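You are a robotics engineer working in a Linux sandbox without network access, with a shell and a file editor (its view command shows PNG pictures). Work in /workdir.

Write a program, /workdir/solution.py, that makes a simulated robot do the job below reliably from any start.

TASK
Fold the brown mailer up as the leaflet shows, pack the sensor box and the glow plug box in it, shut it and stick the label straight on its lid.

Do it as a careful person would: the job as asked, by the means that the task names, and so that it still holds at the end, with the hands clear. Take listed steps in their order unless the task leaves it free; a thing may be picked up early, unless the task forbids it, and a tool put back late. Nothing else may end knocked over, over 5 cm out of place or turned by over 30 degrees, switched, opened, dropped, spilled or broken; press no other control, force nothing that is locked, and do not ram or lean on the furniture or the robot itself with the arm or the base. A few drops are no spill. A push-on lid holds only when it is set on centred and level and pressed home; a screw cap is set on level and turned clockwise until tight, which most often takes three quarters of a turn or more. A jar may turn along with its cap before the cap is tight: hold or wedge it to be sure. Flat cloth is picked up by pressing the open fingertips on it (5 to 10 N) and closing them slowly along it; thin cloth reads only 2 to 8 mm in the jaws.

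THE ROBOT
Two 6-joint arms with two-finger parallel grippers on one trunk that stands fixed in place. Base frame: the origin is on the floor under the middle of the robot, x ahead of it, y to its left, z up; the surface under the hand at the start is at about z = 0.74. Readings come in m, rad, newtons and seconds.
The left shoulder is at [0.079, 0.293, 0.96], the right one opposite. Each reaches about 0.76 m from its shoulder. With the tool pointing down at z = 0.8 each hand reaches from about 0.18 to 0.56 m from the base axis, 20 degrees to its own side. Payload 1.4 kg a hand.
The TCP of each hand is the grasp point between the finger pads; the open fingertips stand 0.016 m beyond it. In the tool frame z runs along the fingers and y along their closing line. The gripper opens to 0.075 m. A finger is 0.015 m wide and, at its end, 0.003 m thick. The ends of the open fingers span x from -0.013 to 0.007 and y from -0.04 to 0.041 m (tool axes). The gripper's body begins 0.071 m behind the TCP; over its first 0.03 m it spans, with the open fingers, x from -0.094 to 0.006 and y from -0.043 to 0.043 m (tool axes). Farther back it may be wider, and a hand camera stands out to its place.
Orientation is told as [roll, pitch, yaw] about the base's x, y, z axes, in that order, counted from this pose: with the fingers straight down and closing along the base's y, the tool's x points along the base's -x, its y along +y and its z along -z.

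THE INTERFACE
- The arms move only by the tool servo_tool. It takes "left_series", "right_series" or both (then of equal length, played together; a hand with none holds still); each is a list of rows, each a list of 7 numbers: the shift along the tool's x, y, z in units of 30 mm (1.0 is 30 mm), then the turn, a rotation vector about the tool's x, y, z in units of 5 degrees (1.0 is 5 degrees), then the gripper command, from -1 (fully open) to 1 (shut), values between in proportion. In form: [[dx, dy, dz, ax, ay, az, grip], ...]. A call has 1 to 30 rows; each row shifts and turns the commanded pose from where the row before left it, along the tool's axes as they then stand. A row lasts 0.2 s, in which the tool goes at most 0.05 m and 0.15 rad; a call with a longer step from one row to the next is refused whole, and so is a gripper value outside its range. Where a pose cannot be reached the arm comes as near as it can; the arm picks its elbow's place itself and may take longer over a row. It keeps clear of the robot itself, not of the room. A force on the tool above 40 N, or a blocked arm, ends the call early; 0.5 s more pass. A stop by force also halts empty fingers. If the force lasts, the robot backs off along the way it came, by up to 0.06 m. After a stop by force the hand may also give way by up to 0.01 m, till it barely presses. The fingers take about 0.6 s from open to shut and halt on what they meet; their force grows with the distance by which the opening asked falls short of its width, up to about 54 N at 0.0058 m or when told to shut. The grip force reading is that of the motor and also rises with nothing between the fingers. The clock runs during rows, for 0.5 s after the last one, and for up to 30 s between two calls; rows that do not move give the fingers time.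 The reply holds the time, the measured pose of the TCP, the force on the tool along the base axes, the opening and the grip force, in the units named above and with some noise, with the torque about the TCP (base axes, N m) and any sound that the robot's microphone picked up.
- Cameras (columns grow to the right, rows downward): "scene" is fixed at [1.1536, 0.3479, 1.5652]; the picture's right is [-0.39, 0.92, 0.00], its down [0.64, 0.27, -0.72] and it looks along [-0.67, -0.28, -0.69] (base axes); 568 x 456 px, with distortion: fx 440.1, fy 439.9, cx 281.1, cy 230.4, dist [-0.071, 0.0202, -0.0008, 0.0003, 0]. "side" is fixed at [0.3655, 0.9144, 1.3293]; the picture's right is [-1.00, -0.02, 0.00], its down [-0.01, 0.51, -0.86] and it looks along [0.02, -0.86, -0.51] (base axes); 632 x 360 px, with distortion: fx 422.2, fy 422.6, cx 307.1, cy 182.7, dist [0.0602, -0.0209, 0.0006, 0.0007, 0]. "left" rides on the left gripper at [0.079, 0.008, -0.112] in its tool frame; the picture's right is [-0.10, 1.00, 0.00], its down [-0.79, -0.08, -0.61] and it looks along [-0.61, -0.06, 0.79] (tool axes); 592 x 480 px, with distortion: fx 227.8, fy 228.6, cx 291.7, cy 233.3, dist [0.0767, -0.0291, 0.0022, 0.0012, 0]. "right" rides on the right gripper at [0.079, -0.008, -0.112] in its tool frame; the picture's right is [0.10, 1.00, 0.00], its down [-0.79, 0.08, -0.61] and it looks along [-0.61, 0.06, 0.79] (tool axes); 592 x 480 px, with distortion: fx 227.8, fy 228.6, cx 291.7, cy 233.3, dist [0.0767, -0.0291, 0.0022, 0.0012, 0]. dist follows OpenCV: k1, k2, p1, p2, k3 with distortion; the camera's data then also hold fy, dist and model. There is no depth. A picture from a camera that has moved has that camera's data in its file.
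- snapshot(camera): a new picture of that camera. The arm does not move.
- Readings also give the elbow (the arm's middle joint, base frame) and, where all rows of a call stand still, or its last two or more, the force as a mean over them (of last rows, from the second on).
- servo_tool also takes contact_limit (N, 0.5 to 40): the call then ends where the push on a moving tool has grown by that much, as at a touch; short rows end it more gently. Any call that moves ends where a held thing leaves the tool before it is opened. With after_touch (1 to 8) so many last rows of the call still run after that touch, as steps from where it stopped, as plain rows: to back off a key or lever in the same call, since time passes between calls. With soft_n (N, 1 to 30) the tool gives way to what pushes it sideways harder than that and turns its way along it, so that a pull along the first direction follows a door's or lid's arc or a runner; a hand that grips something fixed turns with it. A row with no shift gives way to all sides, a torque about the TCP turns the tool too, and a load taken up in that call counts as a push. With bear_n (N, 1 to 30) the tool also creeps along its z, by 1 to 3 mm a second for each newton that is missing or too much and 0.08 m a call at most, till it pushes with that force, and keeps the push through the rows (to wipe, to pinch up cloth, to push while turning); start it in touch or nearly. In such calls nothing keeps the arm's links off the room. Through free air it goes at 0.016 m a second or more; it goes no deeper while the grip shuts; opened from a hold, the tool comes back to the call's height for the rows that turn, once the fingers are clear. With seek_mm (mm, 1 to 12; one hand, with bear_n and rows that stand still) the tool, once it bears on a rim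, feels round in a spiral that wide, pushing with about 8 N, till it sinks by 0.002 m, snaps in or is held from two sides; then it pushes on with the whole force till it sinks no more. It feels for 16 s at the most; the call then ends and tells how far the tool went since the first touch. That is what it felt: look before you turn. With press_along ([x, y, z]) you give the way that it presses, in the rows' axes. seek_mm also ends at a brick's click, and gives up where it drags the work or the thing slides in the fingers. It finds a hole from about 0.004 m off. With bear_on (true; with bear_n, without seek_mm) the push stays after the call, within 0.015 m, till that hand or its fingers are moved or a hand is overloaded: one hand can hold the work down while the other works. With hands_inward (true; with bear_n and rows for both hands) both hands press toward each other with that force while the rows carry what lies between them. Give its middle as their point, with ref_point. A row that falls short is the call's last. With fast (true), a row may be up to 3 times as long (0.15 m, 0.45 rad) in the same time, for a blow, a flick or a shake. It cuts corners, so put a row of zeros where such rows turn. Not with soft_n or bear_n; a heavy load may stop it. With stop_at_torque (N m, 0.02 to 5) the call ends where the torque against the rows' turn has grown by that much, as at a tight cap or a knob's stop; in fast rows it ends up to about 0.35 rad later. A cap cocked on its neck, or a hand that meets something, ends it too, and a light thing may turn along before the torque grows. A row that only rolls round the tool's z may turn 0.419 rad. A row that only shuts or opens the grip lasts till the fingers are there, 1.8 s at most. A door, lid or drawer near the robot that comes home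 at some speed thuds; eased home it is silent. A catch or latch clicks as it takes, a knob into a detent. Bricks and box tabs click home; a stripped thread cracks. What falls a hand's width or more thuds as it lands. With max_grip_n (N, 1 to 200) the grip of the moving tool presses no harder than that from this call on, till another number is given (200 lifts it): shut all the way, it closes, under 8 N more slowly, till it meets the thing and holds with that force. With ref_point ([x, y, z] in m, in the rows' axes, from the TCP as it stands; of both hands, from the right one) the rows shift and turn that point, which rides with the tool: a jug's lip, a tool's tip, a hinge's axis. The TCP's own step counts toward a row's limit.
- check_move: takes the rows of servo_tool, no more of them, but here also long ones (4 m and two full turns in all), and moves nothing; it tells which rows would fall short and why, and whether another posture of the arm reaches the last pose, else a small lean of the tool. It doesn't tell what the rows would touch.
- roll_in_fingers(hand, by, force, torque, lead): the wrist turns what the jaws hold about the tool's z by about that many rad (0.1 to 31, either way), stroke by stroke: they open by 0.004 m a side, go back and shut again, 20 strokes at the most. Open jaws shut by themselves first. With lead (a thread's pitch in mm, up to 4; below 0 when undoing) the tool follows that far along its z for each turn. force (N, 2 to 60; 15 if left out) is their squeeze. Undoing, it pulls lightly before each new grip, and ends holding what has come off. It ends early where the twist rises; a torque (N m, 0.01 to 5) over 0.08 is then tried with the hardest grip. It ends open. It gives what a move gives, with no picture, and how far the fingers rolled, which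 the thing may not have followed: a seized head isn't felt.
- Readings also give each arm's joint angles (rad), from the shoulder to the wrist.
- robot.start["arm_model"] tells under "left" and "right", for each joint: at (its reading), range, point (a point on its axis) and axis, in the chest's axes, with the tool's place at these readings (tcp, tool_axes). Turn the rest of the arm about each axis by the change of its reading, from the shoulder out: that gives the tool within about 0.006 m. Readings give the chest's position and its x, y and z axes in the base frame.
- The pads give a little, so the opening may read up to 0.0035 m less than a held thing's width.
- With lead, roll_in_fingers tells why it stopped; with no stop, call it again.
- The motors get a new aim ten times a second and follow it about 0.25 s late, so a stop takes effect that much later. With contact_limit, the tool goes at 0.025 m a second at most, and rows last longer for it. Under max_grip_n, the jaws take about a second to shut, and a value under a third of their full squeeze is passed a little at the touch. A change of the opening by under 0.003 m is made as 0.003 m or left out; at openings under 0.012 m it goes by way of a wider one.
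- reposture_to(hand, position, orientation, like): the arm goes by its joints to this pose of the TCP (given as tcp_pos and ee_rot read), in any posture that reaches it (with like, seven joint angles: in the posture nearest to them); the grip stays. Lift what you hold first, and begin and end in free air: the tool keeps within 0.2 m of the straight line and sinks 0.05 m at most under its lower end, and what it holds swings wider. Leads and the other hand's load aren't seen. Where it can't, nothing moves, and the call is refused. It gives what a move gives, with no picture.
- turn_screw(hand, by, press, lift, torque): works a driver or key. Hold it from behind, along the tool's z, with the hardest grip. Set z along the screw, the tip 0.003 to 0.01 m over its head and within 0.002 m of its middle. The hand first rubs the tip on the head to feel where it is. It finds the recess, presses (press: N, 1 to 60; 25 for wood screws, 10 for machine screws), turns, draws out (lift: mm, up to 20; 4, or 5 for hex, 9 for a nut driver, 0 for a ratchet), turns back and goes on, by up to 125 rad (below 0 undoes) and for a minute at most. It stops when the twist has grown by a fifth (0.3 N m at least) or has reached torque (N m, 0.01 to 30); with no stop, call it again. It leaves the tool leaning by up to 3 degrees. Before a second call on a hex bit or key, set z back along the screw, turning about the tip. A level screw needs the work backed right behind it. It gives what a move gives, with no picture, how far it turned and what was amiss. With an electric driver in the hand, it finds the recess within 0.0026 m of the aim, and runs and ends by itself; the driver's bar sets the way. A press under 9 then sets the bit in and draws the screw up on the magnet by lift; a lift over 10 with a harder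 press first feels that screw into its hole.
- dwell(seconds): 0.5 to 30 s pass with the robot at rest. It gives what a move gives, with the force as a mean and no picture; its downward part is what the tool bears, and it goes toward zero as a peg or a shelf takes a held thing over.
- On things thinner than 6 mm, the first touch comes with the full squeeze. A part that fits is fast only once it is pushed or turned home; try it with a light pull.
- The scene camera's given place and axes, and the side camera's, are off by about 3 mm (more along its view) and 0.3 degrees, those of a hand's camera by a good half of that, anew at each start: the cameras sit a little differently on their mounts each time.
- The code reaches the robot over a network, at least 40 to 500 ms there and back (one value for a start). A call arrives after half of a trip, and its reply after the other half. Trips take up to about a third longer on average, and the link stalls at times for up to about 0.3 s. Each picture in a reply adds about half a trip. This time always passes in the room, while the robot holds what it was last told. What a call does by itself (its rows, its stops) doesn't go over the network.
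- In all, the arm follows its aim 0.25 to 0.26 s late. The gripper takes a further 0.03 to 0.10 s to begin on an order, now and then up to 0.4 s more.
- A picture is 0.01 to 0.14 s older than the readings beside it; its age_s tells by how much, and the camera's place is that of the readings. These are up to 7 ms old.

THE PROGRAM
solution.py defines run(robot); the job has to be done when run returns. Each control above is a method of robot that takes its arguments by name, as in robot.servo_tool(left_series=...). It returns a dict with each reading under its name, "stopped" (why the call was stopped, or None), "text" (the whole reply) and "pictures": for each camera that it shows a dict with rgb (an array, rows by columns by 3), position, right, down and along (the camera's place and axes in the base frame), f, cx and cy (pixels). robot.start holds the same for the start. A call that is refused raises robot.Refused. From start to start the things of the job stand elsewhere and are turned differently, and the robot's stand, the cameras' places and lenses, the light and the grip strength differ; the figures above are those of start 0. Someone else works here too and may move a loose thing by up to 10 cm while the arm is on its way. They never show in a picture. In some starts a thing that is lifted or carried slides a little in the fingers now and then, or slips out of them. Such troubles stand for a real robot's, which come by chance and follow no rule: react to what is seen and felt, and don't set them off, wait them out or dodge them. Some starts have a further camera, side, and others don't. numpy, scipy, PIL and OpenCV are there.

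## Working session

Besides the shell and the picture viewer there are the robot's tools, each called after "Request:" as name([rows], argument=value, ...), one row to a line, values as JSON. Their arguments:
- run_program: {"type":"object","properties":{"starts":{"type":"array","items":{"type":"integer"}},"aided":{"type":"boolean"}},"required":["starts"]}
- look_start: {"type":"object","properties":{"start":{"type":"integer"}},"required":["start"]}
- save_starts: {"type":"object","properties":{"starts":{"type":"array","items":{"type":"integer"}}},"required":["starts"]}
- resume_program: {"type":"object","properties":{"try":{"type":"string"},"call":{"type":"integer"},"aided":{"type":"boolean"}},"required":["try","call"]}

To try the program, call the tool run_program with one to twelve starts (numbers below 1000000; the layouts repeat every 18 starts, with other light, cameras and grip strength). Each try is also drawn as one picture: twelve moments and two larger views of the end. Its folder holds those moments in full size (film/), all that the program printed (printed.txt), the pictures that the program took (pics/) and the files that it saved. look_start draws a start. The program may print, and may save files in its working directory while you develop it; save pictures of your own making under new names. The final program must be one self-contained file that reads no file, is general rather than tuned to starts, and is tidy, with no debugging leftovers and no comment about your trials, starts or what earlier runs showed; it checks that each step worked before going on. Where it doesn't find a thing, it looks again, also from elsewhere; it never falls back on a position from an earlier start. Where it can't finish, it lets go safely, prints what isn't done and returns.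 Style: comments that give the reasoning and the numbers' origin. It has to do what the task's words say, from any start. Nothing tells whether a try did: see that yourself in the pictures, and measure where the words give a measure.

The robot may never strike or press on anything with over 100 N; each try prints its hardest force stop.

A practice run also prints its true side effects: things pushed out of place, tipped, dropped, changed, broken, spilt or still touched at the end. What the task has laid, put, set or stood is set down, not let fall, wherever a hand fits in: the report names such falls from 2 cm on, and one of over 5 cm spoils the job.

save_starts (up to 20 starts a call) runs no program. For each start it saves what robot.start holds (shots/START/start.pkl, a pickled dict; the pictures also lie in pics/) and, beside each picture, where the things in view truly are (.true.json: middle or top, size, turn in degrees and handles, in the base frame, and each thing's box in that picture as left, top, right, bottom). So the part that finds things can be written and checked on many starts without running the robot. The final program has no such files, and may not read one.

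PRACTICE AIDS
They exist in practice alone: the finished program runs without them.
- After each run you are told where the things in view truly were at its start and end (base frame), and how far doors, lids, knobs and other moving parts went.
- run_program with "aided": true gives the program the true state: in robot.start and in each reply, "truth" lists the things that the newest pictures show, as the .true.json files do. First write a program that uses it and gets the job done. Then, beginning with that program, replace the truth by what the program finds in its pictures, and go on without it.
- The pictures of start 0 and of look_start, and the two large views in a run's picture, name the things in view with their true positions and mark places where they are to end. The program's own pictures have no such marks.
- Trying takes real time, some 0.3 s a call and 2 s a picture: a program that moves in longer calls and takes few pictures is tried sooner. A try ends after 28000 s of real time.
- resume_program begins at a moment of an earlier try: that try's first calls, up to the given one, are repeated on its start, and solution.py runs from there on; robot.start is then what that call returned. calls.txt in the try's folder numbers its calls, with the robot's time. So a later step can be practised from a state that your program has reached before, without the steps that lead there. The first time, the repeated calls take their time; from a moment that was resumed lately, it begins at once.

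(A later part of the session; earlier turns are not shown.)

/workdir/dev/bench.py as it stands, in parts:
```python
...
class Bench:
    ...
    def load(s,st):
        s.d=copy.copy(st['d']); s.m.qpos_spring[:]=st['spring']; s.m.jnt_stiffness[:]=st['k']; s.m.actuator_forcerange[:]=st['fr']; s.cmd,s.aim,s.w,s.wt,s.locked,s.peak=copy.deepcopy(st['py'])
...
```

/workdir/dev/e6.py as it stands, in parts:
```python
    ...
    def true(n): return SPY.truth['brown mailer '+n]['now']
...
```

Request:
resume_program(try="044_start1", call=631, aided=true)

```text
start 1: the program ran to its end; ended at 905 s after 54 calls; force stops 0; side effects: none; picture: runs/046_start1/film.png
truly, at the start (base frame, m): brown mailer middle [0.471, 0.086, 0.741], turned -44.0 degrees; sensor box middle [0.391, 0.435, 0.75], turned 142.0 degrees; brown mailer inside top [0.473, 0.089, 0.743], turned -44.0 degrees; glow plug box middle [0.525, 0.424, 0.749], turned 44.0 degrees; label middle [0.477, -0.326, 0.815], turned -94.0 degrees; brown mailer front wall middle [0.41, 0.024, 0.741], turned to 0.0 degrees (shut 90.0, open 0.0); brown mailer left front ear middle [0.329, 0.103, 0.741], turned to -0.0 degrees (shut 90.0, open 0.0); brown mailer left inner wall middle [0.326, 0.225, 0.741], turned to 0.0 degrees (shut 90.0, open 0.0); brown mailer left wall top middle [0.353, 0.2, 0.741], turned to 0.0 degrees (shut 90.0, open 0.0); brown mailer left outer wall middle [0.379, 0.174, 0.741], turned to -0.0 degrees (shut 90.0, open 0.0); brown mailer left back ear middle [0.448, 0.227, 0.741], turned to 0.0 degrees (shut 90.0, open 0.0); brown mailer right front ear middle [0.493, -0.055, 0.741], turned to -0.0 degrees (shut 90.0, open 0.0); brown mailer left lid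 wing middle [0.514, 0.285, 0.741], turned to 0.0 degrees (shut 90.0, open 0.0); brown mailer back wall middle [0.531, 0.149, 0.741], turned to -0.0 degrees (shut 90.0, open 0.0); brown mailer right outer wall middle [0.562, -0.002, 0.741], turned to -0.0 degrees (shut 90.0, open 0.0); brown mailer right wall top middle [0.589, -0.027, 0.741], turned to 0.0 degrees (shut 90.0, open 0.0)
truly, at the end (base frame, m): brown mailer middle [0.408, 0.013, 0.741], turned -93.0 degrees; glow plug box middle [0.373, 0.025, 0.752], turned -91.0 degrees; label middle [0.477, -0.326, 0.815], turned -94.0 degrees; label feeder middle [0.52, -0.329, 0.777], turned -94.0 degrees; brown mailer left wall top middle [0.413, 0.103, 0.809], turned to 80.0 degrees (shut 90.0, open 0.0); brown mailer right wall top middle [0.403, -0.077, 0.809], turned to 82.3 degrees (shut 90.0, open 0.0); brown mailer left outer wall middle [0.413, 0.106, 0.775], turned to 89.7 degrees (shut 90.0, open 0.0); brown mailer left lid wing middle [0.41, 0.091, 0.792], turned to 100.2 degrees (shut 90.0, open 0.0); brown mailer left inner wall middle [0.413, 0.099, 0.777], turned to 99.3 degrees (shut 90.0, open 0.0); brown mailer right outer wall middle [0.403, -0.08, 0.775], turned to 89.6 degrees (shut 90.0, open 0.0); brown mailer right lid wing middle [0.402, -0.065, 0.791], turned to 97.6 degrees (shut 90.0, open 0.0); brown mailer tuck flap middle [0.357, 0.016, 0.793], turned to 97.2 degrees (shut 90.0, open 0.0); brown mailer lid middle [0.409, 0.013, 0.816], turned to 81.4 degrees (shut 90.0, open 0.0); brown mailer front wall middle [0.354, 0.016, 0.775], turned to 89.4 degrees (shut 90.0, open 0.0); brown mailer back wall middle [0.461, 0.01, 0.775], turned to 90.7 degrees (shut 90.0, open 0.0)
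truly, parts that move: brown mailer front wall turns from 90 (shut) to 0 (open) degrees: 0 at the start, 0 to 89.4 on the way, 89.4 at the end; brown mailer left front ear turns from 90 (shut) to 0 (open) degrees: -0 at the start, -0 to 89.5 on the way, 89.5 at the end; brown mailer left inner wall turns from 90 (shut) to 0 (open) degrees: 0 at the start, 0 to 99.4 on the way, 99.3 at the end; brown mailer left wall top turns from 90 (shut) to 0 (open) degrees: 0 at the start, 0 to 80 on the way, 80 at the end; brown mailer left outer wall turns from 90 (shut) to 0 (open) degrees: -0 at the start, -0 to 89.7 on the way, 89.7 at the end; brown mailer left back ear turns from 90 (shut) to 0 (open) degrees: 0 at the start, 0 to 89.5 on the way, 89.5 at the end; brown mailer right front ear turns from 90 (shut) to 0 (open) degrees: -0 at the start, -0 to 89.5 on the way, 89.5 at the end; brown mailer left lid wing turns from 90 (shut) to 0 (open) degrees: 0 at the start, 0 to 100.4 on the way, 100.2 at the end
[652 t=821] tuck  l off[0.7 2.8 1. ] F[ 0.  0. -20.] r off[0.2 2.5 2.4] F[0.6 -0.8 1.2] w0.0/73.3 | (407,13,-94) front=89 back=91 lid=18 tuck=66 LFE=90 LBE=90 LW=100 LO=90 LT=80 LI=99 RFE=90 RBE=90 RW=98 RO=90 RT=82 RI=97
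[658 t=825] tuck  l off[0.7 2.8 1. ] F[ 0.  0. -20.] r off[0.1 -3.2 -4.2] F[0.2 0.2 0.3] w0.0/73.6 | lid=36 tuck=84
[660 t=826] tuck  l off[0.7 2.8 1. ] F[ 0.  0. -20.] r off[0.6 -2.1 0.1] F[0.4 0.4 1. ] w0.0/73.6 | lid=35 tuck=95
[663 t=828] tuck  l off[0.7 2.8 1. ] F[ 0.  0. -20.] r off[0.7 -1.5 1.9] F[-0.1 2.5 -0.1] w0.0/73.3 | lid=33 tuck=114
[665 t=829] pinch  l off[0.5 2.8 0.9] F[ 0.  0. -20.] r off[1.6 -3.5 1.5] F[-0.1 2.5 -0.1] w0.0/60.3 | lid=40 tuck=115
[667 t=830] pinch  l off[0.5 2.8 0.9] F[ 0.  0. -20.] r off[2.7 -2.8 2.4] F[-0.1 2.5 -0.1] w0.0/40.3 | (408,13,-93) lid=55 tuck=110
[669 t=831] pinch  l off[0.5 2.8 0.9] F[ 0.  0. -20.] r off[3.3 -2.8 0.9] F[-0.1 2.5 -0.1] w0.0/26.0 | lid=67 tuck=109
[671 t=833] shut  l off[0.5 2.4 0.9] F[ 0.  0. -20.] r off[4.1 -3.3 -6.7] F[0. 0. -2.] w0.0/38.2 | lid=74 tuck=102
[673 t=835] shut  l off[0.6 2.9 1. ] F[ 0.  0. -20.] r off[4.1 -1.2 7.7] F[0. 0. -8.] w0.0/44.7 | lid=82 tuck=97
[676 t=866] free  l off[0.5 2.4 0.9] F[ 0.  0. -20.] w0.0/44.5 | 
    sensor box [-13.4  26.3  13. ] 1 0
    glow plug box [-10.2 -35.6  12. ] 2 0
[683 t=874] look 0.78  err [-0.2 -0.3] -0.5
    sensor box [-13.4  26.3  13. ] 1 0
    glow plug box [-10.2 -35.6  12. ] 2 0
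[685 t=905] look 0.80  err [ 0.1 -0.5] -0.6
== ckpt shut call 685 t=905
== ckpt end call 685 t=905
```

```bash
cd /workdir && python3 - <<'E'
import json,glob,cv2,numpy as np
ims=[]
for st in (1,3,6,12):
    for f in sorted(glob.glob(f'shots/{st}/pics/*.true.json')):
        T=json.load(open(f))['things']
        for t in T:
            if 'label' in t['name'] and st==1: print(f,t)
        L=[t for t in T if t['name']=='label feeder'] or [t for t in T if t['name']=='label']
        if not L: continue
        k=[k for k in L[0] if 'box' in k][0]; l,t_,r,b=L[0][k]; c=((l+r)/2,(t_+b)/2); s=300/(max(r-l,b-t_)*1.5)
        im=cv2.imread(f.replace('.true.json','.png'))
        im=cv2.warpAffine(im,np.array([[s,0,150-s*c[0]],[0,s,150-s*c[1]]]),(300,300),flags=cv2.INTER_CUBIC); cv2.putText(im,f'{st} '+f.split('_')[-1][:5],(3,14),0,0.5,(0,0,255),2); ims.append(im)
while len(ims)%4: ims.append(np.zeros_like(ims[0]))
cv2.imwrite('tmp/a.png',np.vstack([np.hstack(ims[i:i+4]) for i in range(0,len(ims),4)]))
E
```

```text
shots/1/pics/000_left.true.json {'name': 'label', 'centre': [0.477, -0.326, 0.815], 'size': [0.056, 0.08, 0.0], 'yaw': -94.0, 'tilt': 0, 'foot_top_z': [0.815, 0.816], 'box': [-24, 260, 37, 291]}
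shots/1/pics/000_right.true.json {'name': 'label', 'centre': [0.477, -0.326, 0.815], 'size': [0.056, 0.08, 0.0], 'yaw': -94.0, 'tilt': 0, 'foot_top_z': [0.815, 0.816], 'box': [59, 248, 121, 289]}
shots/1/pics/000_scene.true.json {'name': 'label', 'centre': [0.477, -0.326, 0.815], 'size': [0.056, 0.08, 0.0], 'yaw': -94.0, 'tilt': 0, 'foot_top_z': [0.815, 0.816]}Traceback (most recent call last):
  File "<stdin>", line 10, in <module>
IndexError: list index out of range
```

View /workdir/tmp/a.png

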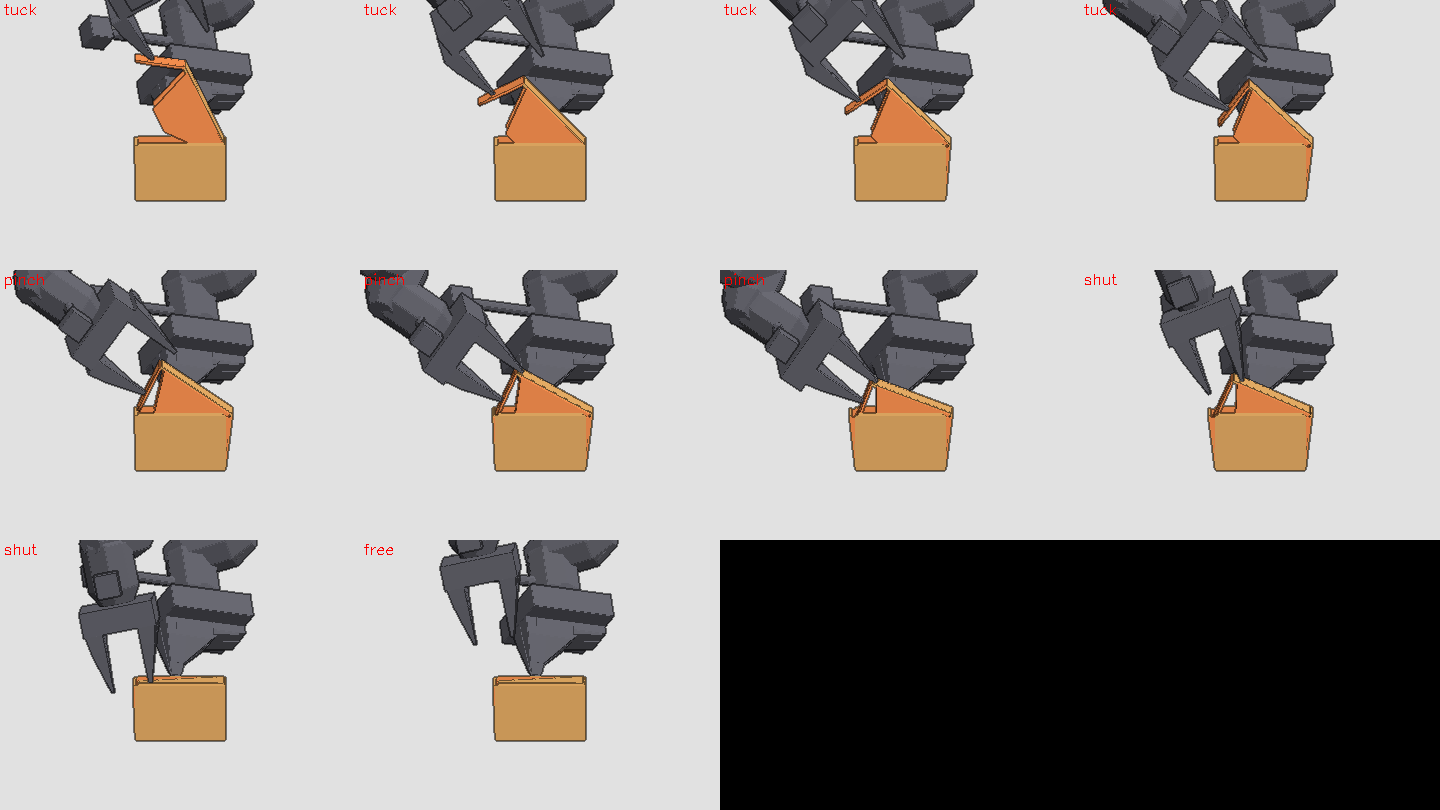

